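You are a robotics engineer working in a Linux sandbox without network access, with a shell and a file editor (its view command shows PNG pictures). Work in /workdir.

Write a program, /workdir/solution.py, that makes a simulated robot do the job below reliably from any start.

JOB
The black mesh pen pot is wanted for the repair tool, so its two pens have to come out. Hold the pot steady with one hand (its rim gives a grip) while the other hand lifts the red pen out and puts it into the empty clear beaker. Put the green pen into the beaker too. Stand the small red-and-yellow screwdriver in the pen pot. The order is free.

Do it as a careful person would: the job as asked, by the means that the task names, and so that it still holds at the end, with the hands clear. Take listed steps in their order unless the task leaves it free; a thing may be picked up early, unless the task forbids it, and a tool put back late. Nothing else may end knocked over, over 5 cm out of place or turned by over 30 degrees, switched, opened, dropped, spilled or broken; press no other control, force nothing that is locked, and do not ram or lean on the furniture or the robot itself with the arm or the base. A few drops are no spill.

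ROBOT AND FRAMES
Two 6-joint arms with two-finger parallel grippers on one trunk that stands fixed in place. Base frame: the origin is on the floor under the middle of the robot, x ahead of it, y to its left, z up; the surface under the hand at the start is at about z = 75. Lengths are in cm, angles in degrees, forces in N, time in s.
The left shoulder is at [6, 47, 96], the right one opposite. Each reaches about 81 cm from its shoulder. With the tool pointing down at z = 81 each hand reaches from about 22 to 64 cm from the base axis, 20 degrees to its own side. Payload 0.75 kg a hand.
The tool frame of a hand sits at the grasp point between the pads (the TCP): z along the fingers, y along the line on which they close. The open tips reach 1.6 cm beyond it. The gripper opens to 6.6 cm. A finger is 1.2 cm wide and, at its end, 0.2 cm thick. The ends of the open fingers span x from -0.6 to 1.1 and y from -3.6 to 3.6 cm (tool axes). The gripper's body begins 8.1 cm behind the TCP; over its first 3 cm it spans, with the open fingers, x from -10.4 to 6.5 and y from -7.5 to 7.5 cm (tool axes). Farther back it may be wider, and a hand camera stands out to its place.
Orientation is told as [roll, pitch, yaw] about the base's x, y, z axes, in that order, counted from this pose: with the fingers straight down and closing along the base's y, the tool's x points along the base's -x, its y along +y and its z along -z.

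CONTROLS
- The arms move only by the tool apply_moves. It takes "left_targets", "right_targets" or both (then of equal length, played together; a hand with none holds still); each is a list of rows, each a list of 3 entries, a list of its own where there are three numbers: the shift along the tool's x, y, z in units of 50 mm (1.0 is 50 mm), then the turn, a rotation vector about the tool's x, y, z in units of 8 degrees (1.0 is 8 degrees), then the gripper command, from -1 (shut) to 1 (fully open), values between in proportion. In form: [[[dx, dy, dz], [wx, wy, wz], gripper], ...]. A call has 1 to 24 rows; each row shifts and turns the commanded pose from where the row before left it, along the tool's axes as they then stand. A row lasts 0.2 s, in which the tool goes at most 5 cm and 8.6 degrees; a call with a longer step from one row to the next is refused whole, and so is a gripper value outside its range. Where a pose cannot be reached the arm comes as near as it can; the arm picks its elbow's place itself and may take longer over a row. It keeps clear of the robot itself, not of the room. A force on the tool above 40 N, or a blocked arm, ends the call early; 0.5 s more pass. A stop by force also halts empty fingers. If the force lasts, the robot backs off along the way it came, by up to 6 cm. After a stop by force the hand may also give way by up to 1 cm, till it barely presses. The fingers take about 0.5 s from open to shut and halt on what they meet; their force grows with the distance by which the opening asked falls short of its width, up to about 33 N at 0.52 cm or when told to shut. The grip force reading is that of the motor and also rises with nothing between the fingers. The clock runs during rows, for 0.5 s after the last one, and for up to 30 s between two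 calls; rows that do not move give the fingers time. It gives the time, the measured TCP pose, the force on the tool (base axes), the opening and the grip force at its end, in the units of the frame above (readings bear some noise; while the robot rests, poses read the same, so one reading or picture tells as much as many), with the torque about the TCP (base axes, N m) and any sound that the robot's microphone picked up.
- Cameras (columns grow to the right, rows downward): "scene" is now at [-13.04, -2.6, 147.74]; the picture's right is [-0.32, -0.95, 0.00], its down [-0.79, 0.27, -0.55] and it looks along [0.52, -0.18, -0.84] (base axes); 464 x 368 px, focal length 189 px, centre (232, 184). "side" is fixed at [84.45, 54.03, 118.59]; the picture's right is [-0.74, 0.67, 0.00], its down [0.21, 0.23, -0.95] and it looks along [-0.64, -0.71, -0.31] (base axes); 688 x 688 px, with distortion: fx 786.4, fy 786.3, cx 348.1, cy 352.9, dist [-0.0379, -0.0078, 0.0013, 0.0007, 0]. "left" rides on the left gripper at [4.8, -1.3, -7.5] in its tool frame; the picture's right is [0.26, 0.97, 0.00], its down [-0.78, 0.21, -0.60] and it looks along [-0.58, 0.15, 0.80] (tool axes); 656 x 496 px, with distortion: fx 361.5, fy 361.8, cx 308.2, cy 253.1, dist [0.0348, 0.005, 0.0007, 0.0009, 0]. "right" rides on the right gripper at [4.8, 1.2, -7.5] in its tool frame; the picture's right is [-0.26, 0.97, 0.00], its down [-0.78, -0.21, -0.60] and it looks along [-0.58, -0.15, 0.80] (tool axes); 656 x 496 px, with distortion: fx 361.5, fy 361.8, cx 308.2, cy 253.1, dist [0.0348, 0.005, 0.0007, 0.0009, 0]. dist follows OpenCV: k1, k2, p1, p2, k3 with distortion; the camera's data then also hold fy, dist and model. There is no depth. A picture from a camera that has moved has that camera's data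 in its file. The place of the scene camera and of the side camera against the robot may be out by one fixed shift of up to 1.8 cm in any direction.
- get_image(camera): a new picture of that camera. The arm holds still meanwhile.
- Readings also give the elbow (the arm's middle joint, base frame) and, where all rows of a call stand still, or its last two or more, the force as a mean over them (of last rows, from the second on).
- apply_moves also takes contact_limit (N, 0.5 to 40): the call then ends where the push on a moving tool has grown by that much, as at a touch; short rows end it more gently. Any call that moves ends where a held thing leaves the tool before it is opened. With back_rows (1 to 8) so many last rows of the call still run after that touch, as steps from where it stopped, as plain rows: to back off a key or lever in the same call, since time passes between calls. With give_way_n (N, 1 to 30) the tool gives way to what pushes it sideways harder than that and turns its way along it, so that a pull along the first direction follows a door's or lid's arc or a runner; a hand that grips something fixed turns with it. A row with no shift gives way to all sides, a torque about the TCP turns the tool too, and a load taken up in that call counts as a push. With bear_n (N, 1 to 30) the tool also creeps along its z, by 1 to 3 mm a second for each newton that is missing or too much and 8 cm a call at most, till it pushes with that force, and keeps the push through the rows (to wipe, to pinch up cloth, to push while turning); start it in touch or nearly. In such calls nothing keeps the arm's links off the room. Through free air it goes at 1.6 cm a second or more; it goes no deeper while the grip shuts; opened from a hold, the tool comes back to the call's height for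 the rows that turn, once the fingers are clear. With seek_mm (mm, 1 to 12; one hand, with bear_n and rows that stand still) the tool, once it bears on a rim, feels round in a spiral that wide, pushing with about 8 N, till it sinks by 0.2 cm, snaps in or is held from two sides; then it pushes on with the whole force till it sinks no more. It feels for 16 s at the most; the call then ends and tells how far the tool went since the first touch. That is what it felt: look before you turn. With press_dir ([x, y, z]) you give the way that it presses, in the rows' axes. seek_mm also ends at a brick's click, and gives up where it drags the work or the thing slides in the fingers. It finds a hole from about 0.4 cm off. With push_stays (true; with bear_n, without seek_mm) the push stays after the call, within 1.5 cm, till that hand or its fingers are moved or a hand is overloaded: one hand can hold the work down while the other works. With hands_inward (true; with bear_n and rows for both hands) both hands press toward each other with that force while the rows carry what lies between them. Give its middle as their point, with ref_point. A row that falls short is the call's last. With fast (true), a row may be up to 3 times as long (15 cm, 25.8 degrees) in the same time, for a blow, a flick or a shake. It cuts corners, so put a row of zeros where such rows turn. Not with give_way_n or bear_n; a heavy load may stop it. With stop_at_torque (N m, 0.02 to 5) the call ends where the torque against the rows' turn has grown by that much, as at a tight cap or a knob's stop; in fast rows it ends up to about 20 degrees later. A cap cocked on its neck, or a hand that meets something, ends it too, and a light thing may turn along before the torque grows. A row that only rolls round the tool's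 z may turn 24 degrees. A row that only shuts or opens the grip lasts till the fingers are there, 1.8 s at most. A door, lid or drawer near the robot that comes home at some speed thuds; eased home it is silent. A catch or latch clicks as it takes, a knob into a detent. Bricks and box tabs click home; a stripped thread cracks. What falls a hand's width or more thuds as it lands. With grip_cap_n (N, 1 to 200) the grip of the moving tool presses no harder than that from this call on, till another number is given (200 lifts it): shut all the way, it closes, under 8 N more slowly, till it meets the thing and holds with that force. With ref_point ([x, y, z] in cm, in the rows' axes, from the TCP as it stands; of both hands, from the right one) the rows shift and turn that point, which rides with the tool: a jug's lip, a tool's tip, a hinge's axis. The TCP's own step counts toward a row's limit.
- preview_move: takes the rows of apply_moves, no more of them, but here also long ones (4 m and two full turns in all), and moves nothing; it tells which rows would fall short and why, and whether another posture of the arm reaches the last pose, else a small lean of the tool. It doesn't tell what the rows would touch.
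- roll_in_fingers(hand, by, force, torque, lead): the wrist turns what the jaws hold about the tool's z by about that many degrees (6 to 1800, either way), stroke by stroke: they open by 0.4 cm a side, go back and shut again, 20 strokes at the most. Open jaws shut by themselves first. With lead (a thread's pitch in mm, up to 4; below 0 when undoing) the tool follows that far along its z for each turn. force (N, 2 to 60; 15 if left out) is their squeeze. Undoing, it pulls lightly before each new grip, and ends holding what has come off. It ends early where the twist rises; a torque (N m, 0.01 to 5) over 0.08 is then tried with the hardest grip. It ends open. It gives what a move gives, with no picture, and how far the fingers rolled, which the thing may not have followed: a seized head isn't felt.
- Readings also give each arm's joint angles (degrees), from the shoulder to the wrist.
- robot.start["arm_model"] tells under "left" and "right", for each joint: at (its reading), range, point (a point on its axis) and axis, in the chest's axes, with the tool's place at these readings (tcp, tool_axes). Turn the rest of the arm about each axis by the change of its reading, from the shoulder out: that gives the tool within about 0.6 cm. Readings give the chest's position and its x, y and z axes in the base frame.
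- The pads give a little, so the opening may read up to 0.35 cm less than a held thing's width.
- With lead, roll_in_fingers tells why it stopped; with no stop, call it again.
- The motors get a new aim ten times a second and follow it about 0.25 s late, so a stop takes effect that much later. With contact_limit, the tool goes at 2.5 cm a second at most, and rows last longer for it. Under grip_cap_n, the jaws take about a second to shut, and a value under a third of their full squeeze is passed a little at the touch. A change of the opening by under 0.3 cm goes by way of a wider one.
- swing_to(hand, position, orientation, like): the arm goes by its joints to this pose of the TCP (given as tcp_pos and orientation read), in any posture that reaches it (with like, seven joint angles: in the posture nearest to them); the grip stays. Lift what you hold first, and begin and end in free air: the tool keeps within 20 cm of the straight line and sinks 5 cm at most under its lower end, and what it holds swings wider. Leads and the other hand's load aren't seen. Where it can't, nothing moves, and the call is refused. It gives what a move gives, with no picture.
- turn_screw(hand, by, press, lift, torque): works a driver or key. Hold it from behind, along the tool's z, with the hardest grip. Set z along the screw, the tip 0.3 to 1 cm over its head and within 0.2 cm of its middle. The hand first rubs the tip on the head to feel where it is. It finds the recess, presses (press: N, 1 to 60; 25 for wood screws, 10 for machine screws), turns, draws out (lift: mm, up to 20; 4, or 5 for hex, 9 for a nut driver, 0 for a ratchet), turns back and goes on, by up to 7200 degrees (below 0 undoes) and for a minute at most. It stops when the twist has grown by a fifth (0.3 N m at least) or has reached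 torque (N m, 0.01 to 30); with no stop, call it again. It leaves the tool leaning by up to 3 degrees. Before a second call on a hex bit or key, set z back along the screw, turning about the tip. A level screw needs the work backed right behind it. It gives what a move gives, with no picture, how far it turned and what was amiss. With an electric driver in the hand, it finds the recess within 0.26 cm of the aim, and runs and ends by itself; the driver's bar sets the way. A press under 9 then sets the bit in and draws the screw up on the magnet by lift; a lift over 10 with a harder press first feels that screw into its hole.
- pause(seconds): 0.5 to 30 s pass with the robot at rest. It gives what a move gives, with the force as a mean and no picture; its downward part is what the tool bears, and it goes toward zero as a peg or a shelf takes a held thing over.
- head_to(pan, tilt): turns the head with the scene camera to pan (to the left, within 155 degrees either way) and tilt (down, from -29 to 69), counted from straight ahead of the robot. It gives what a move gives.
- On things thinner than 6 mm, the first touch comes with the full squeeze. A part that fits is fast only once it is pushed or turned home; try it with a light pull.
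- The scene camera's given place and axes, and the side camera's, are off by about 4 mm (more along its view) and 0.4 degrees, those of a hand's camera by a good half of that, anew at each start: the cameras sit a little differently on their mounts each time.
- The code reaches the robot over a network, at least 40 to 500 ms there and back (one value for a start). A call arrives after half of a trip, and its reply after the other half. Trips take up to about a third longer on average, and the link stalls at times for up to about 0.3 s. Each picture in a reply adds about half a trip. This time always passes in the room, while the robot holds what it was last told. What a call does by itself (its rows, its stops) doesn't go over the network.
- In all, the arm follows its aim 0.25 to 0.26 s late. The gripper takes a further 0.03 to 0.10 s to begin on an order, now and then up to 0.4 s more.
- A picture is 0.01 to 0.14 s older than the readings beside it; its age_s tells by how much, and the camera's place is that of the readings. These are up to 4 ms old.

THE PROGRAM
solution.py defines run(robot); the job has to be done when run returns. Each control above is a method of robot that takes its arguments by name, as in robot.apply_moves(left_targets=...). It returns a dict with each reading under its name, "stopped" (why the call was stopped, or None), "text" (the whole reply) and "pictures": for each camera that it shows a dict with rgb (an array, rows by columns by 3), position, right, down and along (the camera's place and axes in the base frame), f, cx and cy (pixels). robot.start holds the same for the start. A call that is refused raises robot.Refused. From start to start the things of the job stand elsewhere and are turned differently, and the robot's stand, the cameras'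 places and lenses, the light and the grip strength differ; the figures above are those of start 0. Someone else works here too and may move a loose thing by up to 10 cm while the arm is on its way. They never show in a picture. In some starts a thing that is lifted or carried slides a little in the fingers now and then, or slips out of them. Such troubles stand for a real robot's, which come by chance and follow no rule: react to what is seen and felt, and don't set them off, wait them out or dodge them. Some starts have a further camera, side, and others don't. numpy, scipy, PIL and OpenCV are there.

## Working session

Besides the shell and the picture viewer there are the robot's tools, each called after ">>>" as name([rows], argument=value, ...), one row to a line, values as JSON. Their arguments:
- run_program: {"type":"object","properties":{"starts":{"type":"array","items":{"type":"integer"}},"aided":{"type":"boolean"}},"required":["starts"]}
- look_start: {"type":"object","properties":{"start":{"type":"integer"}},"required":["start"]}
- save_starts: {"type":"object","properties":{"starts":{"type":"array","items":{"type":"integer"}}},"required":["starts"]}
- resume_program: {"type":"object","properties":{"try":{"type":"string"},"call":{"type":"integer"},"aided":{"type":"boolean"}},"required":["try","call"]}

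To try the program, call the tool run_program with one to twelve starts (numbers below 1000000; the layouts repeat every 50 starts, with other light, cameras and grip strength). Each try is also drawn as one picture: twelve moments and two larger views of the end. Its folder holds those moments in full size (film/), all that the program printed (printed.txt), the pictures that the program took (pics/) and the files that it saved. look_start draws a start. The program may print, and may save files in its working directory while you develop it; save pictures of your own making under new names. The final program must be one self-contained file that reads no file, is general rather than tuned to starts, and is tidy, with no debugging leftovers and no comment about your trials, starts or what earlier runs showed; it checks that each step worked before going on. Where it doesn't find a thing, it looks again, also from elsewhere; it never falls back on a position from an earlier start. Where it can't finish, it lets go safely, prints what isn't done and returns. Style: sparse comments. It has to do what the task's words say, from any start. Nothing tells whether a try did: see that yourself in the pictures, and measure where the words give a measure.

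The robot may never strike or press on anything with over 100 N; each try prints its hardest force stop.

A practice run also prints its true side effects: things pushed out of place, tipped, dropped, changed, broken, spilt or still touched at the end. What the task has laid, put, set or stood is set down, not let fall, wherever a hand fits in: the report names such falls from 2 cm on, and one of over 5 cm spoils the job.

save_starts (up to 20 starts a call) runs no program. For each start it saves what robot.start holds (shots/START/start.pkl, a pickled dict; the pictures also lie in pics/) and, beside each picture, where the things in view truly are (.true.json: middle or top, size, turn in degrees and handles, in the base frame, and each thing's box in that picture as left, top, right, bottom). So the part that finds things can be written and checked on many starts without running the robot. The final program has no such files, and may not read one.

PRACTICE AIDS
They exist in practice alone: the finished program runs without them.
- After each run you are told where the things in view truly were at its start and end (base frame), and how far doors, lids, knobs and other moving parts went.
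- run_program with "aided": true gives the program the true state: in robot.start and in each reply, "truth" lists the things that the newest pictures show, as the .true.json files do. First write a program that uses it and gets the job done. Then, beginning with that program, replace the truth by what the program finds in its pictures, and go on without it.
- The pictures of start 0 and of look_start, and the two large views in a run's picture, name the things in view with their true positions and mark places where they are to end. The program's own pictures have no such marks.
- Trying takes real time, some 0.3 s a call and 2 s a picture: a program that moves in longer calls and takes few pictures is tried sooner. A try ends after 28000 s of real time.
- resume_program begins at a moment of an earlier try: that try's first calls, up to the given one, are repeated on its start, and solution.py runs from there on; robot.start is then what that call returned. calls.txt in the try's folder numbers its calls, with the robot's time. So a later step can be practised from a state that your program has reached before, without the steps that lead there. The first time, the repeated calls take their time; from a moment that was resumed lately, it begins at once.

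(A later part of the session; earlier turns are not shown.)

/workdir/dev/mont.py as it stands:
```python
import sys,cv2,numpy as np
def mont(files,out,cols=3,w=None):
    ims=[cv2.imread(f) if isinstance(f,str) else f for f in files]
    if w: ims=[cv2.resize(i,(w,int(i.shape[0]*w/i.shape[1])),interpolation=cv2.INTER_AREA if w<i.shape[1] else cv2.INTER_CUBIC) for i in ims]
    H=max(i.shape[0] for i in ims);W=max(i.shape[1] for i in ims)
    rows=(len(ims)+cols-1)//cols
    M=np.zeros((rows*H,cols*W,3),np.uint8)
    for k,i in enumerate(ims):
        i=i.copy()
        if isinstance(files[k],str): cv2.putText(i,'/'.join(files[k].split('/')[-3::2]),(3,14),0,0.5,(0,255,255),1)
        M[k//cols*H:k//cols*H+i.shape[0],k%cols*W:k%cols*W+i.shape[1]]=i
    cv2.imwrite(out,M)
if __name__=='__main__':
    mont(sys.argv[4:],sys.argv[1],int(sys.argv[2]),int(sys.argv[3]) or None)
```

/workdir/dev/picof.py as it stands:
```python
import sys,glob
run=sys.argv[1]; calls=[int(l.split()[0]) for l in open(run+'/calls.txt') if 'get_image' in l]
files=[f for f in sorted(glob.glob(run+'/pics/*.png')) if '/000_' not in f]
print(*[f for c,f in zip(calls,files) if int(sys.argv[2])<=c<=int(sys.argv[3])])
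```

>>> run_program(starts=[300,305,311,312,318,323,327,334,340,346])

```text
start 300: the program ran to its end; ended at 391 s after 172 calls; force stops 0; side effects: none; picture: runs/059_start300/film.png
truly, at the start (base frame, cm): pen pot middle [23.3, -1.8, 79.9], turned 169.0 degrees; pen middle [22.7, -0.8, 81.4], turned 169.0 degrees; beaker top [33.5, 9.8, 75.4], turned 55.0 degrees; pen middle [22.4, -2.6, 81.4], turned 166.0 degrees; red screwdriver middle [53.1, -12.2, 75.7], turned -151.0 degrees; pen pot top [23.3, -1.8, 75.4], turned 169.0 degrees; lab beaker middle [33.4, 9.7, 79.7], turned 55.0 degrees; thumb stick middle [42.6, -2.0, 78.2], turned to -0.0 degrees (shut 0.0, open 20.0); thumb stick middle [48.7, 1.1, 78.3], turned to -0.0 degrees (shut 0.0, open 20.0); opened gamepad middle [46.6, -1.6, 76.6], turned -90.0 degrees; ribbon cable middle [45.4, -4.3, 77.7], turned to 0.1 degrees (shut 0.0, open 50.0); worn battery pack middle [41.8, -4.4, 75.3], turned -34.0 degrees; ribbon loop middle [47.1, -5.3, 78.1], turned to -0.0 degrees (shut 0.0, open 50.0); flex tail middle [52.3, -2.4, 78.4], turned to -0.0 degrees (shut 0.0, open 50.0); key board middle [50.6, -4.1, 77.2], turned -90.0 degrees; flex contact pad middle [49.6, -7.6, 78.3], turned to 1.5 degrees (shut 0.0, open 50.0)
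truly, at the end (base frame, cm): pen pot middle [23.6, -1.8, 79.9], turned 174.0 degrees; pen middle [33.7, 11.9, 82.3], turned 92.0 degrees; beaker top [33.5, 9.8, 75.4], turned 55.0 degrees; pen middle [32.1, 9.2, 81.7], turned -100.0 degrees; red screwdriver middle [24.3, -1.6, 79.8], turned 164.0 degrees; pen pot top [23.6, -1.8, 75.4], turned 174.0 degrees; iron's power key middle [42.8, 41.6, 77.2], slid to -0.0 (shut 0.0, open 0.2); cordless soldering iron middle [42.8, 41.7, 76.2], turned -90.0 degrees; soldering tray middle [46.5, 41.0, 75.7], turned -90.0 degrees; green circuit board middle [49.2, 36.0, 75.6], turned -90.0 degrees; tweezer leg middle [42.8, -21.1, 75.5], turned to -0.0 degrees (shut 0.0, open 4.0); pair of tweezers middle [43.2, -19.9, 75.5], turned -134.0 degrees; inner frame middle [49.3, -19.3, 75.7], turned -123.0 degrees; lab beaker middle [33.4, 9.7, 79.7], turned 55.0 degrees; test key middle [58.7, -47.4, 76.8], slid to -0.0 (shut 0.0, open 0.2); red circuit board middle [41.5, -57.0, 75.3], turned -90.0 degrees
truly, parts that move: thumb stick turns from 0 (shut) to 20 (open) degrees: -0 at the start, -0 to -0 on the way, -0 at the end; thumb stick turns from 0 (shut) to 20 (open) degrees: -0 at the start, -0 to -0 on the way, -0 at the end; ribbon cable turns from 0 (shut) to 50 (open) degrees: 0.1 at the start, 0.1 to 0.1 on the way, 0.1 at the end; ribbon loop turns from 0 (shut) to 50 (open) degrees: -0 at the start, -0 to -0 on the way, -0 at the end; flex tail turns from 0 (shut) to 50 (open) degrees: -0 at the start, -0 to -0 on the way, -0 at the end; flex contact pad turns from 0 (shut) to 50 (open) degrees: 1.5 at the start, 1.5 to 1.5 on the way, 1.5 at the end; tweezer leg turns from 0 (shut) to 4 (open) degrees: -0 at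 the start, -0 to -0 on the way, -0 at the end; test key slides from 0 (shut) to 2 (open) mm: -0 at the start, -0 to -0 on the way, -0 at the end
Setback: the fingers missed the red pen.
Setback: the green pen is not where it was.
Setback: the pen pot is not under the hand.
Done: both pens are in the beaker and the screwdriver stands in the pen pot.

start 305: the program ran to its end; ended at 396 s after 162 calls; force stops 0; side effects: none; picture: runs/059_start305/film.png
truly, at the start (base frame, cm): pen pot middle [29.5, -9.6, 79.9], turned 17.0 degrees; pen middle [30.5, -10.2, 81.4], turned 17.0 degrees; beaker top [37.6, 17.2, 75.4], turned 92.0 degrees; pen middle [29.9, -8.5, 81.4], turned 14.0 degrees; red screwdriver middle [58.1, -12.2, 75.7], turned -151.0 degrees; pen pot top [29.5, -9.6, 75.4], turned 17.0 degrees; lab beaker middle [37.6, 17.0, 79.7], turned 92.0 degrees; thumb stick middle [47.6, -2.0, 78.2], turned to -0.0 degrees (shut 0.0, open 20.0); pair of tweezers middle [48.2, -19.9, 75.5], turned -134.0 degrees; tweezer leg middle [47.8, -21.1, 75.5], turned to -0.0 degrees (shut 0.0, open 4.0); thumb stick middle [53.7, 1.1, 78.3], turned to -0.0 degrees (shut 0.0, open 20.0); ribbon cable middle [50.4, -4.3, 77.7], turned to 0.1 degrees (shut 0.0, open 50.0); opened gamepad middle [51.6, -1.6, 76.6], turned -90.0 degrees; worn battery pack middle [46.8, -4.4, 75.3], turned -34.0 degrees; ribbon loop middle [52.1, -5.3, 78.1], turned to -0.0 degrees (shut 0.0, open 50.0); swivel cap middle [52.9, -15.1, 75.8], turned to -0.0 degrees (shut 0.0, open 360.0)
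truly, at the end (base frame, cm): pen pot middle [29.7, -10.0, 79.9], turned 12.0 degrees; pen middle [37.3, 14.9, 82.1], turned -72.0 degrees; beaker top [37.6, 17.1, 75.4], turned 91.0 degrees; pen middle [37.1, 16.6, 81.6], turned -118.0 degrees; red screwdriver middle [29.2, -9.5, 80.3], turned 154.0 degrees; pen pot top [29.7, -10.0, 75.4], turned 12.0 degrees; iron's power key middle [47.8, 41.6, 77.2], slid to -0.0 (shut 0.0, open 0.2); lab beaker middle [37.6, 16.9, 79.7], turned 91.0 degrees; cordless soldering iron middle [47.8, 41.7, 76.2], turned -90.0 degrees; swivel cap middle [26.8, -8.4, 85.6], turned to 1.0 degrees (shut 0.0, open 360.0); tweezer leg middle [47.8, -21.1, 75.5], turned to -0.0 degrees (shut 0.0, open 4.0); pair of tweezers middle [48.2, -19.9, 75.5], turned -134.0 degrees; soldering tray middle [51.5, 41.0, 75.7], turned -90.0 degrees; green circuit board middle [54.2, 36.0, 75.6], turned -90.0 degrees; inner frame middle [54.3, -19.3, 75.7], turned -123.0 degrees; red circuit board middle [46.5, -57.0, 75.3], turned -90.0 degrees
truly, parts that move: thumb stick turns from 0 (shut) to 20 (open) degrees: -0 at the start, -0 to -0 on the way, -0 at the end; tweezer leg turns from 0 (shut) to 4 (open) degrees: -0 at the start, -0 to -0 on the way, -0 at the end; thumb stick turns from 0 (shut) to 20 (open) degrees: -0 at the start, -0 to -0 on the way, -0 at the end; ribbon cable turns from 0 (shut) to 50 (open) degrees: 0.1 at the start, 0.1 to 0.1 on the way, 0.1 at the end; ribbon loop turns from 0 (shut) to 50 (open) degrees: -0 at the start, -0 to -0 on the way, -0 at the end; swivel cap turns from 0 (shut) to 360 (open) degrees: -0 at the start, -0 to 1 on the way, 1 at the end; flex tail turns from 0 (shut) to 50 (open) degrees: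 -0 at the start, -0 to -0 on the way, -0 at the end; flex contact pad turns from 0 (shut) to 50 (open) degrees: 1.5 at the start, 1.5 to 1.5 on the way, 1.5 at the end
Done: both pens are in the beaker and the screwdriver stands in the pen pot.

start 311: the program ran to its end; ended at 319 s after 148 calls; force stops 0; side effects: none; picture: runs/059_start311/film.png
truly, at the start (base frame, cm): pen pot middle [25.4, 3.3, 79.9], turned 118.0 degrees; pen middle [25.8, 4.3, 81.4], turned 118.0 degrees; beaker top [32.3, 24.1, 75.4], turned 70.0 degrees; pen middle [24.2, 3.4, 81.4], turned 115.0 degrees; red screwdriver middle [53.1, -7.2, 75.7], turned -151.0 degrees; pen pot top [25.4, 3.3, 75.4], turned 118.0 degrees; thumb stick middle [42.6, 3.0, 78.2], turned to -0.0 degrees (shut 0.0, open 20.0); ribbon cable middle [45.4, 0.7, 77.7], turned to 0.1 degrees (shut 0.0, open 50.0); lab beaker middle [32.2, 23.9, 79.7], turned 70.0 degrees; ribbon loop middle [47.1, -0.3, 78.1], turned to -0.0 degrees (shut 0.0, open 50.0); flex contact pad middle [49.6, -2.7, 78.3], turned to 1.5 degrees (shut 0.0, open 50.0); worn battery pack middle [41.8, 0.6, 75.3], turned -34.0 degrees; pair of tweezers middle [43.2, -14.9, 75.5], turned -134.0 degrees; tweezer leg middle [42.8, -16.1, 75.5], turned to -0.0 degrees (shut 0.0, open 4.0); swivel cap middle [47.9, -10.1, 75.8], turned to -0.0 degrees (shut 0.0, open 360.0); thumb stick middle [48.7, 6.1, 78.3], turned to -0.0 degrees (shut 0.0, open 20.0)
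truly, at the end (base frame, cm): pen pot middle [25.5, 3.2, 79.9], turned 114.0 degrees; pen middle [31.0, 23.5, 81.9], turned -149.0 degrees; beaker top [32.3, 24.1, 75.4], turned 70.0 degrees; pen middle [31.1, 25.9, 82.3], turned 129.0 degrees; red screwdriver middle [26.2, 3.0, 79.9], turned 133.0 degrees; lab beaker middle [32.2, 23.9, 79.7], turned 70.0 degrees; iron's power key middle [42.8, 46.6, 77.2], slid to -0.0 (shut 0.0, open 0.2); cordless soldering iron middle [42.8, 46.7, 76.2], turned -90.0 degrees; green circuit board middle [49.2, 41.0, 75.6], turned -90.0 degrees; soldering tray middle [46.5, 46.0, 75.7], turned -90.0 degrees; red circuit board middle [41.5, -52.0, 75.3], turned -90.0 degrees; tweezer leg middle [42.8, -16.1, 75.5], turned to -0.0 degrees (shut 0.0, open 4.0); pair of tweezers middle [43.2, -14.9, 75.5], turned -134.0 degrees; test key middle [58.7, -42.4, 76.8], slid to -0.0 (shut 0.0, open 0.2); swivel cap middle [23.9, 5.5, 84.8], turned to 0.5 degrees (shut 0.0, open 360.0); blue circuit board middle [58.5, 44.0, 75.3], turned -90.0 degrees
truly, parts that move: thumb stick turns from 0 (shut) to 20 (open) degrees: -0 at the start, -0 to -0 on the way, -0 at the end; ribbon cable turns from 0 (shut) to 50 (open) degrees: 0.1 at the start, 0.1 to 0.1 on the way, 0.1 at the end; ribbon loop turns from 0 (shut) to 50 (open) degrees: -0 at the start, -0 to -0 on the way, -0 at the end; flex contact pad turns from 0 (shut) to 50 (open) degrees: 1.5 at the start, 1.5 to 1.5 on the way, 1.5 at the end; tweezer leg turns from 0 (shut) to 4 (open) degrees: -0 at the start, -0 to -0 on the way, -0 at the end; swivel cap turns from 0 (shut) to 360 (open) degrees: -0 at the start, -0.1 to 0.5 on the way, 0.5 at the end; thumb stick turns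 from 0 (shut) to 20 (open) degrees: -0 at the start, -0 to -0 on the way, -0 at the end; iron's power key slides from 0 (shut) to 2 (open) mm: -0 at the start, -0 to -0 on the way, -0 at the end
Done: both pens are in the beaker and the screwdriver stands in the pen pot.

start 312: the program ran to its end; ended at 523 s after 198 calls; force stops 0; side effects: none; picture: runs/059_start312/film.png
truly, at the start (base frame, cm): pen pot middle [27.0, -9.1, 79.9], turned 134.0 degrees; pen middle [27.1, -8.0, 81.4], turned 135.0 degrees; beaker top [31.7, 8.0, 75.4], turned -55.0 degrees; pen middle [25.8, -9.3, 81.4], turned 131.0 degrees; red screwdriver middle [53.1, -12.2, 75.7], turned -151.0 degrees; pen pot top [27.0, -9.1, 75.4], turned 134.0 degrees; lab beaker middle [31.6, 8.1, 79.7], turned -55.0 degrees; thumb stick middle [42.6, -2.0, 78.2], turned to -0.0 degrees (shut 0.0, open 20.0); thumb stick middle [48.7, 1.1, 78.3], turned to -0.0 degrees (shut 0.0, open 20.0); ribbon cable middle [45.4, -4.3, 77.7], turned to 0.1 degrees (shut 0.0, open 50.0); ribbon loop middle [47.1, -5.3, 78.1], turned to -0.0 degrees (shut 0.0, open 50.0); opened gamepad middle [46.6, -1.7, 76.6], turned -90.0 degrees; worn battery pack middle [41.8, -4.4, 75.3], turned -34.0 degrees; flex tail middle [52.3, -2.4, 78.4], turned to -0.0 degrees (shut 0.0, open 50.0); flex contact pad middle [49.6, -7.7, 78.3], turned to 1.5 degrees (shut 0.0, open 50.0); key board middle [50.6, -4.1, 77.2], turned -90.0 degrees
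truly, at the end (base frame, cm): pen pot middle [26.9, -9.0, 79.9], turned 135.0 degrees; pen middle [30.6, 7.0, 82.0], turned -164.0 degrees; beaker top [31.7, 8.0, 75.4], turned -55.0 degrees; pen middle [30.2, 8.0, 82.0], turned -162.0 degrees; red screwdriver middle [27.4, -9.3, 79.8], turned 117.0 degrees; pen pot top [26.9, -9.0, 75.4], turned 135.0 degrees; cordless soldering iron middle [42.8, 41.7, 76.2], turned -90.0 degrees; soldering tray middle [46.5, 41.0, 75.7], turned -90.0 degrees; green circuit board middle [49.2, 36.0, 75.6], turned -90.0 degrees; tweezer leg middle [42.8, -21.1, 75.5], turned to -0.0 degrees (shut 0.0, open 4.0); pair of tweezers middle [43.2, -19.9, 75.5], turned -134.0 degrees; inner frame middle [49.3, -19.3, 75.7], turned -123.0 degrees; swivel cap middle [26.0, -6.4, 84.8], turned to 0.4 degrees (shut 0.0, open 360.0); test key middle [58.7, -47.4, 76.8], slid to -0.0 (shut 0.0, open 0.2); red circuit board middle [41.5, -57.0, 75.3], turned -90.0 degrees; blue circuit board middle [58.5, 39.0, 75.3], turned -90.0 degrees
truly, parts that move: thumb stick turns from 0 (shut) to 20 (open) degrees: -0 at the start, -0 to -0 on the way, -0 at the end; thumb stick turns from 0 (shut) to 20 (open) degrees: -0 at the start, -0 to -0 on the way, -0 at the end; ribbon cable turns from 0 (shut) to 50 (open) degrees: 0.1 at the start, 0.1 to 0.1 on the way, 0.1 at the end; ribbon loop turns from 0 (shut) to 50 (open) degrees: -0 at the start, -0 to -0 on the way, -0 at the end; flex tail turns from 0 (shut) to 50 (open) degrees: -0 at the start, -0 to -0 on the way, -0 at the end; flex contact pad turns from 0 (shut) to 50 (open) degrees: 1.5 at the start, 1.5 to 1.5 on the way, 1.5 at the end; tweezer leg turns from 0 (shut) to 4 (open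) degrees: -0 at the start, -0 to -0 on the way, -0 at the end; test key slides from 0 (shut) to 2 (open) mm: -0 at the start, -0 to -0 on the way, -0 at the end
Setback: the fingers missed the red pen.
Setback: the green pen is not where it was.
Done: both pens are in the beaker and the screwdriver stands in the pen pot.

start 318: the program ran to its end; ended at 1529 s after 755 calls; force stops 0; side effects: beaker tipped; beaker was pushed out of place; picture: runs/059_start318/film.png
truly, at the start (base frame, cm): pen pot middle [27.0, -9.0, 79.9], turned -170.0 degrees; pen middle [26.1, -8.3, 81.4], turned -169.0 degrees; beaker top [32.6, 19.0, 75.4], turned 176.0 degrees; pen middle [26.5, -10.1, 81.4], turned -173.0 degrees; red screwdriver middle [53.1, -7.2, 75.7], turned -151.0 degrees; lab beaker middle [32.8, 19.0, 79.7], turned 176.0 degrees; thumb stick middle [42.6, 3.0, 78.2], turned to -0.0 degrees (shut 0.0, open 20.0); ribbon cable middle [45.4, 0.7, 77.7], turned to 0.1 degrees (shut 0.0, open 50.0); worn battery pack middle [41.8, 0.6, 75.3], turned -34.0 degrees; ribbon loop middle [47.1, -0.3, 78.1], turned to -0.0 degrees (shut 0.0, open 50.0); thumb stick middle [48.7, 6.1, 78.3], turned to -0.0 degrees (shut 0.0, open 20.0); opened gamepad middle [46.6, 3.3, 76.6], turned -90.0 degrees; pair of tweezers middle [43.2, -14.9, 75.5], turned -134.0 degrees; tweezer leg middle [42.8, -16.1, 75.5], turned to -0.0 degrees (shut 0.0, open 4.0); flex contact pad middle [49.6, -2.7, 78.3], turned to 1.5 degrees (shut 0.0, open 50.0); flex tail middle [52.3, 2.6, 78.4], turned to -0.0 degrees (shut 0.0, open 50.0)
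truly, at the end (base frame, cm): pen pot middle [28.2, -8.3, 79.9], turned -170.0 degrees; pen middle [20.9, -9.7, 75.5], turned 105.0 degrees; beaker top [28.6, 18.5, 78.4], turned 102.0 degrees; pen middle [15.2, -12.2, 75.6], turned 97.0 degrees; red screwdriver middle [53.1, -7.2, 75.7], turned -151.0 degrees; pen pot top [28.2, -8.3, 75.4], turned -170.0 degrees; iron's power key middle [42.8, 46.6, 77.2], slid to -0.0 (shut 0.0, open 0.2); cordless soldering iron middle [42.8, 46.7, 76.2], turned -90.0 degrees; green circuit board middle [49.2, 41.0, 75.6], turned -90.0 degrees; soldering tray middle [46.5, 46.0, 75.7], turned -90.0 degrees; lab beaker middle [24.3, 17.9, 78.6], turned 102.0 degrees; red circuit board middle [41.5, -52.0, 75.3], turned -90.0 degrees; test key middle [58.7, -42.4, 76.8], slid to -0.0 (shut 0.0, open 0.2); tweezer leg middle [42.8, -16.1, 75.5], turned to -0.0 degrees (shut 0.0, open 4.0); pair of tweezers middle [43.2, -14.9, 75.5], turned -134.0 degrees; battery tester middle [61.2, -40.0, 75.9], turned -90.0 degrees
truly, parts that move: thumb stick turns from 0 (shut) to 20 (open) degrees: -0 at the start, -0 to -0 on the way, -0 at the end; ribbon cable turns from 0 (shut) to 50 (open) degrees: 0.1 at the start, 0.1 to 0.1 on the way, 0.1 at the end; ribbon loop turns from 0 (shut) to 50 (open) degrees: -0 at the start, -0 to -0 on the way, -0 at the end; thumb stick turns from 0 (shut) to 20 (open) degrees: -0 at the start, -0 to -0 on the way, -0 at the end; tweezer leg turns from 0 (shut) to 4 (open) degrees: -0 at the start, -0 to -0 on the way, -0 at the end; flex contact pad turns from 0 (shut) to 50 (open) degrees: 1.5 at the start, 1.5 to 1.5 on the way, 1.5 at the end; flex tail turns from 0 (shut) to 50 (open) degrees: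 -0 at the start, -0 to -0 on the way, -0 at the end; flex cable turns from 0 (shut) to 50 (open) degrees: -0 at the start, -0 to -0 on the way, -0 at the end
Setback: the beaker is not under the hand.
Setback: the beaker is not where it was.
Setback: the beaker was not found.
Setback: the beaker was not found.
Setback: the beaker was not found.
Setback: the beaker was not found.
Setback: the beaker was not found.
Setback: the beaker was not found.
Setback: the beaker was not found.
Setback: the beaker was not found.
Setback: the beaker was not found.
Setback: the beaker was not found.
Setback: the beaker was not found.
Setback: the beaker was not found.
Setback: the beaker was not found.
Setback: the beaker was not found.
Setback: the beaker was not found.
Setback: the beaker was not found.
Setback: the beaker was not found.
Setback: the beaker was not found.
Setback: the beaker was not found.
Setback: the beaker was not found.
Setback: the beaker was not found.
Setback: the beaker was not found.
Setback: the beaker was not found.
Setback: the beaker was not found.
Setback: the beaker was not found.
Setback: the beaker was not found.
Setback: the beaker was not found.
Setback: the beaker was not found.
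Not done: the red pen is not in the beaker.
Not done: the green pen is not in the beaker.
Not done: the screwdriver is not in the pen pot.

start 323: the program ran to its end; ended at 467 s after 198 calls; force stops 0; side effects: none; picture: runs/059_start323/film.png
truly, at the start (base frame, cm): pen pot middle [27.3, -13.5, 79.9], turned -12.0 degrees; pen middle [27.8, -14.5, 81.4], turned -12.0 degrees; beaker top [31.9, 23.5, 75.4], turned 28.0 degrees; pen middle [28.2, -12.7, 81.4], turned -15.0 degrees; red screwdriver middle [58.1, -12.2, 75.7], turned -151.0 degrees; pen pot top [27.3, -13.5, 75.4], turned -12.0 degrees; thumb stick middle [47.6, -2.0, 78.2], turned to -0.0 degrees (shut 0.0, open 20.0); lab beaker middle [31.7, 23.4, 79.7], turned 28.0 degrees; ribbon cable middle [50.4, -4.3, 77.7], turned to 0.1 degrees (shut 0.0, open 50.0); thumb stick middle [53.7, 1.1, 78.3], turned to -0.0 degrees (shut 0.0, open 20.0); worn battery pack middle [46.8, -4.4, 75.3], turned -34.0 degrees; opened gamepad middle [51.6, -1.6, 76.6], turned -90.0 degrees; ribbon loop middle [52.1, -5.3, 78.1], turned to -0.0 degrees (shut 0.0, open 50.0); flex tail middle [57.3, -2.4, 78.4], turned to -0.0 degrees (shut 0.0, open 50.0); flex contact pad middle [54.6, -7.6, 78.3], turned to 1.5 degrees (shut 0.0, open 50.0); key board middle [55.6, -4.1, 77.2], turned -90.0 degrees
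truly, at the end (base frame, cm): pen pot middle [27.8, -13.6, 79.9], turned -17.0 degrees; pen middle [30.7, 24.0, 81.7], turned -148.0 degrees; beaker top [31.9, 23.5, 75.4], turned 28.0 degrees; pen middle [31.0, 22.6, 81.4], turned -164.0 degrees; red screwdriver middle [27.8, -12.7, 80.3], turned 109.0 degrees; pen pot top [27.8, -13.6, 75.4], turned -17.0 degrees; lab beaker middle [31.7, 23.4, 79.7], turned 28.0 degrees; swivel cap middle [27.0, -10.2, 85.6], turned to 0.3 degrees (shut 0.0, open 360.0); cordless soldering iron middle [47.8, 41.7, 76.2], turned -90.0 degrees; tweezer leg middle [47.8, -21.1, 75.5], turned to -0.0 degrees (shut 0.0, open 4.0); pair of tweezers middle [48.2, -19.9, 75.5], turned -134.0 degrees; soldering tray middle [51.5, 41.0, 75.7], turned -90.0 degrees; green circuit board middle [54.2, 36.0, 75.6], turned -90.0 degrees; inner frame middle [54.3, -19.3, 75.7], turned -123.0 degrees; red circuit board middle [46.5, -57.0, 75.3], turned -90.0 degrees
truly, parts that move: thumb stick turns from 0 (shut) to 20 (open) degrees: -0 at the start, -0 to -0 on the way, -0 at the end; ribbon cable turns from 0 (shut) to 50 (open) degrees: 0.1 at the start, 0.1 to 0.1 on the way, 0.1 at the end; thumb stick turns from 0 (shut) to 20 (open) degrees: -0 at the start, -0 to -0 on the way, -0 at the end; ribbon loop turns from 0 (shut) to 50 (open) degrees: -0 at the start, -0 to -0 on the way, -0 at the end; flex tail turns from 0 (shut) to 50 (open) degrees: -0 at the start, -0 to -0 on the way, -0 at the end; flex contact pad turns from 0 (shut) to 50 (open) degrees: 1.5 at the start, 1.5 to 1.5 on the way, 1.5 at the end; tweezer leg turns from 0 (shut) to 4 (open) degrees: -0 at the start, -0 to -0 on the way, -0 at the end; swivel cap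 turns from 0 (shut) to 360 (open) degrees: -0 at the start, -0.8 to 0.3 on the way, 0.3 at the end
Setback: the fingers missed the red pen.
Done: both pens are in the beaker and the screwdriver stands in the pen pot.

start 327: the program ran to its end; ended at 321 s after 152 calls; force stops 0; side effects: none; picture: runs/059_start327/film.png
truly, at the start (base frame, cm): pen pot middle [31.4, -13.5, 79.9], turned 102.0 degrees; pen middle [32.1, -12.6, 81.4], turned 102.0 degrees; beaker top [31.2, 17.2, 75.4], turned -23.0 degrees; pen middle [30.3, -13.0, 81.4], turned 99.0 degrees; red screwdriver middle [53.1, -17.2, 75.7], turned -151.0 degrees; pen pot top [31.4, -13.5, 75.4], turned 102.0 degrees; lab beaker middle [31.0, 17.3, 79.7], turned -23.0 degrees; thumb stick middle [42.6, -7.0, 78.2], turned to -0.0 degrees (shut 0.0, open 20.0); thumb stick middle [48.7, -3.9, 78.3], turned to -0.0 degrees (shut 0.0, open 20.0); opened gamepad middle [46.6, -6.6, 76.6], turned -90.0 degrees; ribbon cable middle [45.4, -9.3, 77.7], turned to 0.1 degrees (shut 0.0, open 50.0); ribbon loop middle [47.1, -10.3, 78.1], turned to -0.0 degrees (shut 0.0, open 50.0); worn battery pack middle [41.8, -9.4, 75.3], turned -34.0 degrees; flex tail middle [52.3, -7.4, 78.4], turned to -0.0 degrees (shut 0.0, open 50.0); key board middle [50.6, -9.1, 77.2], turned -90.0 degrees; flex contact pad middle [49.6, -12.6, 78.3], turned to 1.5 degrees (shut 0.0, open 50.0)
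truly, at the end (base frame, cm): pen pot middle [31.0, -13.3, 79.9], turned 105.0 degrees; pen middle [30.7, 15.7, 82.0], turned -123.0 degrees; beaker top [31.2, 17.2, 75.4], turned -23.0 degrees; pen middle [29.7, 16.4, 82.1], turned -114.0 degrees; red screwdriver middle [31.7, -13.6, 79.9], turned 119.0 degrees; pen pot top [31.0, -13.3, 75.4], turned 105.0 degrees; iron's power key middle [42.8, 36.6, 77.2], slid to -0.0 (shut 0.0, open 0.2); cordless soldering iron middle [42.8, 36.7, 76.2], turned -90.0 degrees; swivel cap middle [30.0, -10.7, 84.8], turned to -1.3 degrees (shut 0.0, open 360.0); tweezer leg middle [42.8, -26.1, 75.5], turned to -0.0 degrees (shut 0.0, open 4.0); pair of tweezers middle [43.2, -24.9, 75.5], turned -134.0 degrees; soldering tray middle [46.5, 36.0, 75.7], turned -90.0 degrees; lab beaker middle [31.0, 17.3, 79.7], turned -23.0 degrees; green circuit board middle [49.2, 31.0, 75.6], turned -90.0 degrees; inner frame middle [49.3, -24.3, 75.7], turned -123.0 degrees; kitchen scale tare button middle [42.4, 56.5, 76.9], slid to -0.0 (shut 0.0, open 0.2)
truly, parts that move: thumb stick turns from 0 (shut) to 20 (open) degrees: -0 at the start, -0 to -0 on the way, -0 at the end; thumb stick turns from 0 (shut) to 20 (open) degrees: -0 at the start, -0 to -0 on the way, -0 at the end; ribbon cable turns from 0 (shut) to 50 (open) degrees: 0.1 at the start, 0.1 to 0.1 on the way, 0.1 at the end; ribbon loop turns from 0 (shut) to 50 (open) degrees: -0 at the start, -0 to -0 on the way, -0 at the end; flex tail turns from 0 (shut) to 50 (open) degrees: -0 at the start, -0 to -0 on the way, -0 at the end; flex contact pad turns from 0 (shut) to 50 (open) degrees: 1.5 at the start, 1.5 to 1.5 on the way, 1.5 at the end; tweezer leg turns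 from 0 (shut) to 4 (open) degrees: -0 at the start, -0 to -0 on the way, -0 at the end; swivel cap turns from 0 (shut) to 360 (open) degrees: -0 at the start, -1.3 to -0 on the way, -1.3 at the end
Done: both pens are in the beaker and the screwdriver stands in the pen pot.

start 334: the program ran to its end; ended at 437 s after 197 calls; force stops 0; side effects: none; picture: runs/059_start334/film.png
truly, at the start (base frame, cm): pen pot middle [27.6, -3.0, 79.9], turned 6.0 degrees; pen middle [28.4, -3.8, 81.4], turned 6.0 degrees; beaker top [25.8, 7.6, 75.4], turned -157.0 degrees; pen middle [28.2, -1.9, 81.4], turned 3.0 degrees; red screwdriver middle [53.1, -7.2, 75.7], turned -151.0 degrees; pen pot top [27.6, -3.0, 75.4], turned 6.0 degrees; lab beaker middle [26.0, 7.7, 79.7], turned -157.0 degrees; thumb stick middle [42.6, 3.0, 78.2], turned to -0.0 degrees (shut 0.0, open 20.0); pair of tweezers middle [43.2, -14.9, 75.5], turned -134.0 degrees; tweezer leg middle [42.8, -16.1, 75.5], turned to -0.0 degrees (shut 0.0, open 4.0); ribbon cable middle [45.4, 0.7, 77.7], turned to 0.1 degrees (shut 0.0, open 50.0); thumb stick middle [48.7, 6.1, 78.3], turned to -0.0 degrees (shut 0.0, open 20.0); worn battery pack middle [41.8, 0.6, 75.3], turned -34.0 degrees; ribbon loop middle [47.1, -0.3, 78.1], turned to -0.0 degrees (shut 0.0, open 50.0); opened gamepad middle [46.6, 3.4, 76.6], turned -90.0 degrees; swivel cap middle [47.9, -10.1, 75.8], turned to -0.0 degrees (shut 0.0, open 360.0)
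truly, at the end (base frame, cm): pen pot middle [27.4, -2.4, 79.9], turned 10.0 degrees; pen middle [26.8, 7.8, 81.5], turned -16.0 degrees; beaker top [25.8, 7.6, 75.4], turned -157.0 degrees; pen middle [25.7, 6.0, 81.9], turned -104.0 degrees; red screwdriver middle [27.4, -2.4, 80.1], turned 166.0 degrees; pen pot top [27.4, -2.4, 75.4], turned 10.0 degrees; cordless soldering iron middle [42.8, 46.7, 76.2], turned -90.0 degrees; green circuit board middle [49.2, 41.0, 75.6], turned -90.0 degrees; soldering tray middle [46.5, 46.0, 75.7], turned -90.0 degrees; red circuit board middle [41.5, -52.0, 75.3], turned -90.0 degrees; tweezer leg middle [42.8, -16.1, 75.5], turned to -0.0 degrees (shut 0.0, open 4.0); test key middle [58.7, -42.4, 76.8], slid to -0.0 (shut 0.0, open 0.2); pair of tweezers middle [43.2, -14.9, 75.5], turned -134.0 degrees; battery tester middle [61.2, -40.0, 75.9], turned -90.0 degrees; blue circuit board middle [58.5, 44.0, 75.3], turned -90.0 degrees; inner frame middle [49.3, -14.3, 75.7], turned -123.0 degrees
truly, parts that move: thumb stick turns from 0 (shut) to 20 (open) degrees: -0 at the start, -0 to -0 on the way, -0 at the end; tweezer leg turns from 0 (shut) to 4 (open) degrees: -0 at the start, -0 to -0 on the way, -0 at the end; ribbon cable turns from 0 (shut) to 50 (open) degrees: 0.1 at the start, 0.1 to 0.1 on the way, 0.1 at the end; thumb stick turns from 0 (shut) to 20 (open) degrees: -0 at the start, -0 to -0 on the way, -0 at the end; ribbon loop turns from 0 (shut) to 50 (open) degrees: -0 at the start, -0 to -0 on the way, -0 at the end; swivel cap turns from 0 (shut) to 360 (open) degrees: -0 at the start, -1.2 to -0 on the way, -1.2 at the end; flex tail turns from 0 (shut) to 50 (open) degrees: -0 at the start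, -0 to -0 on the way, -0 at the end; flex contact pad turns from 0 (shut) to 50 (open) degrees: 1.5 at the start, 1.5 to 1.5 on the way, 1.5 at the end
Setback: the red pen came along with the green pen.
Setback: something is in the way of the left hand.
Done: both pens are in the beaker and the screwdriver stands in the pen pot.

start 340: the program ran to its end; ended at 521 s after 235 calls; force stops 0; side effects: none; picture: runs/059_start340/film.png
truly, at the start (base frame, cm): pen pot middle [24.2, -3.1, 79.9], turned -145.0 degrees; pen middle [23.1, -2.8, 81.4], turned -144.0 degrees; beaker top [28.5, 13.2, 75.4], turned 27.0 degrees; pen middle [24.2, -4.3, 81.4], turned -148.0 degrees; red screwdriver middle [58.1, -7.2, 75.7], turned -151.0 degrees; pen pot top [24.2, -3.1, 75.4], turned -145.0 degrees; lab beaker middle [28.3, 13.1, 79.7], turned 27.0 degrees; pair of tweezers middle [48.2, -14.9, 75.5], turned -134.0 degrees; tweezer leg middle [47.8, -16.1, 75.5], turned to -0.0 degrees (shut 0.0, open 4.0); thumb stick middle [47.6, 3.0, 78.2], turned to -0.0 degrees (shut 0.0, open 20.0); ribbon cable middle [50.4, 0.7, 77.7], turned to 0.1 degrees (shut 0.0, open 50.0); worn battery pack middle [46.8, 0.6, 75.3], turned -34.0 degrees; ribbon loop middle [52.1, -0.3, 78.1], turned to -0.0 degrees (shut 0.0, open 50.0); swivel cap middle [52.9, -10.1, 75.8], turned to -0.0 degrees (shut 0.0, open 360.0); flex contact pad middle [54.6, -2.6, 78.3], turned to 1.5 degrees (shut 0.0, open 50.0); inner frame middle [54.3, -14.3, 75.7], turned -123.0 degrees
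truly, at the end (base frame, cm): pen pot middle [23.8, -3.0, 79.9], turned -151.0 degrees; pen middle [29.0, 14.0, 81.5], turned 38.0 degrees; beaker top [28.5, 13.2, 75.4], turned 27.0 degrees; pen middle [30.2, 13.6, 82.1], turned 24.0 degrees; red screwdriver middle [24.0, -3.6, 79.9], turned 132.0 degrees; pen pot top [23.8, -3.0, 75.4], turned -151.0 degrees; iron's power key middle [47.8, 46.6, 77.2], slid to -0.0 (shut 0.0, open 0.2); cordless soldering iron middle [47.8, 46.7, 76.2], turned -90.0 degrees; green circuit board middle [54.2, 41.0, 75.6], turned -90.0 degrees; soldering tray middle [51.5, 46.0, 75.7], turned -90.0 degrees; lab beaker middle [28.4, 13.1, 79.7], turned 27.0 degrees; red circuit board middle [46.5, -52.0, 75.3], turned -90.0 degrees; tweezer leg middle [47.8, -16.1, 75.5], turned to -0.0 degrees (shut 0.0, open 4.0); pair of tweezers middle [48.2, -14.9, 75.5], turned -134.0 degrees; test key middle [63.7, -42.4, 76.8], slid to -0.0 (shut 0.0, open 0.2)
truly, parts that move: tweezer leg turns from 0 (shut) to 4 (open) degrees: -0 at the start, -0 to -0 on the way, -0 at the end; thumb stick turns from 0 (shut) to 20 (open) degrees: -0 at the start, -0 to -0 on the way, -0 at the end; ribbon cable turns from 0 (shut) to 50 (open) degrees: 0.1 at the start, 0.1 to 0.1 on the way, 0.1 at the end; ribbon loop turns from 0 (shut) to 50 (open) degrees: -0 at the start, -0 to -0 on the way, -0 at the end; swivel cap turns from 0 (shut) to 360 (open) degrees: -0 at the start, -0.2 to 2.1 on the way, 2.1 at the end; flex contact pad turns from 0 (shut) to 50 (open) degrees: 1.5 at the start, 1.5 to 1.5 on the way, 1.5 at the end; thumb stick turns from 0 (shut) to 20 (open) degrees: -0 at the start, -0 to -0 on the way, -0 at the end; thumb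 stick turns from 0 (shut) to 20 (open) degrees: -0 at the start, -0 to -0 on the way, -0 at the end
Setback: the fingers missed the red pen.
Setback: the left arm stopped: stopped in row 3 (left hand): the held thing left the tool; the commanded pose is now the measured one.
Setback: the red pen is not in the fingers.
Done: both pens are in the beaker and the screwdriver stands in the pen pot.

start 346: the program ran to its end; ended at 322 s after 160 calls; force stops 0; side effects: none; picture: runs/059_start346/film.png
truly, at the start (base frame, cm): pen pot middle [31.8, -5.5, 79.9], turned 159.0 degrees; pen middle [31.4, -4.4, 81.4], turned 159.0 degrees; beaker top [27.6, 24.2, 75.4], turned 133.0 degrees; pen middle [30.8, -6.2, 81.4], turned 156.0 degrees; red screwdriver middle [58.1, -7.2, 75.7], turned -151.0 degrees; pen pot top [31.8, -5.5, 75.4], turned 159.0 degrees; lab beaker middle [27.7, 24.1, 79.7], turned 133.0 degrees; thumb stick middle [47.6, 3.0, 78.2], turned to -0.0 degrees (shut 0.0, open 20.0); pair of tweezers middle [48.2, -14.9, 75.5], turned -134.0 degrees; tweezer leg middle [47.8, -16.1, 75.5], turned to -0.0 degrees (shut 0.0, open 4.0); thumb stick middle [53.7, 6.1, 78.3], turned to -0.0 degrees (shut 0.0, open 20.0); ribbon cable middle [50.4, 0.7, 77.7], turned to 0.1 degrees (shut 0.0, open 50.0); worn battery pack middle [46.8, 0.6, 75.3], turned -34.0 degrees; opened gamepad middle [51.6, 3.4, 76.6], turned -90.0 degrees; ribbon loop middle [52.1, -0.3, 78.1], turned to -0.0 degrees (shut 0.0, open 50.0); swivel cap middle [52.9, -10.1, 75.8], turned to -0.0 degrees (shut 0.0, open 360.0)
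truly, at the end (base frame, cm): pen pot middle [31.8, -4.9, 79.9], turned 154.0 degrees; pen middle [26.7, 22.9, 82.0], turned -90.0 degrees; beaker top [27.6, 24.2, 75.4], turned 133.0 degrees; pen middle [26.5, 24.4, 81.5], turned -148.0 degrees; red screwdriver middle [32.1, -5.5, 79.9], turned 97.0 degrees; pen pot top [31.8, -4.9, 75.4], turned 154.0 degrees; lab beaker middle [27.7, 24.1, 79.7], turned 133.0 degrees; cordless soldering iron middle [47.8, 46.7, 76.2], turned -90.0 degrees; green circuit board middle [54.2, 41.0, 75.6], turned -90.0 degrees; soldering tray middle [51.5, 46.0, 75.7], turned -90.0 degrees; red circuit board middle [46.5, -52.0, 75.3], turned -90.0 degrees; tweezer leg middle [47.8, -16.1, 75.5], turned to -0.0 degrees (shut 0.0, open 4.0); pair of tweezers middle [48.2, -14.9, 75.5], turned -134.0 degrees; swivel cap middle [31.8, -2.1, 84.7], turned to -2.7 degrees (shut 0.0, open 360.0); test key middle [63.7, -42.4, 76.8], slid to -0.0 (shut 0.0, open 0.2); inner frame middle [54.3, -14.3, 75.7], turned -123.0 degrees
truly, parts that move: thumb stick turns from 0 (shut) to 20 (open) degrees: -0 at the start, -0 to -0 on the way, -0 at the end; tweezer leg turns from 0 (shut) to 4 (open) degrees: -0 at the start, -0 to -0 on the way, -0 at the end; thumb stick turns from 0 (shut) to 20 (open) degrees: -0 at the start, -0 to -0 on the way, -0 at the end; ribbon cable turns from 0 (shut) to 50 (open) degrees: 0.1 at the start, 0.1 to 0.1 on the way, 0.1 at the end; ribbon loop turns from 0 (shut) to 50 (open) degrees: -0 at the start, -0 to -0 on the way, -0 at the end; swivel cap turns from 0 (shut) to 360 (open) degrees: -0 at the start, -2.7 to 0.7 on the way, -2.7 at the end; flex tail turns from 0 (shut) to 50 (open) degrees: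 -0 at the start, -0 to -0 on the way, -0 at the end; flex contact pad turns from 0 (shut) to 50 (open) degrees: 1.5 at the start, 1.5 to 1.5 on the way, 1.5 at the end
Done: both pens are in the beaker and the screwdriver stands in the pen pot.
```

```bash
cd /workdir && sed -n 1,75p runs/059_start318/calls.txt | cut -c1-60 | awk '{printf "%s:%s:%s ",$1,$2,substr($4,1,3)}'; echo; python dev/mont.py /tmp/a.png 5 390 $(python dev/picof.py runs/059_start318 1 62) ; python dev/picof.py runs/059_start318 1 62 | tr ' ' '\n' | xargs -n1 basename | tr '\n' ' '
```

```text
1:3.5:app 2:6.2:app 3:6.5:get 4:11.0:app 5:14.0:app 6:14.3:get 7:17.3:app 8:17.6:get 9:21.4:app 10:24.5:app 11:24.8:get 12:27.5:app 13:27.9:get 14:31.6:app 15:35.3:app 16:35.6:get 17:40.3:app 18:65.5:app 19:65.9:get 20:68.2:app 21:68.5:get 22:70.5:app 23:72.1:app 24:73.9:app 25:75.8:app 26:77.6:app 27:79.3:app 28:82.1:app 29:87.9:app 30:91.9:app 31:92.2:get 32:108.5:app 33:108.9:get 34:111.0:app 35:111.3:get 36:113.5:app 37:115.4:app 38:115.7:get 39:118.2:app 40:120.0:app 41:121.8:app 42:123.6:app 43:125.8:app 44:128.6:app 45:131.8:app 46:132.1:get 47:132.7:get 48:138.6:app 49:138.8:get 50:142.2:app 51:142.5:get 52:144.4:app 53:147.4:app 54:148.8:app 55:150.3:app 56:150.6:get 57:154.0:app 58:154.3:get 59:157.4:app 60:157.7:get 61:162.3:app 62:162.7:get 63:165.8:app 64:166.2:get 65:170.8:app 66:171.1:get 67:175.2:app 68:175.5:get 69:179.1:app 70:179.3:get 71:183.0:app 72:183.3:get 73:188.6:app 74:188.9:get 75:193.3:app 
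004_left.png 008_right.png 010_right.png 014_left.png 017_left.png 021_right.png 026_right.png 028_right.png 041_left.png 044_left.png 046_left.png 050_left.png 060_left.png 061_left.png 064_left.png 066_left.png 072_left.png 074_left.png 077_left.png 079_left.png 
```

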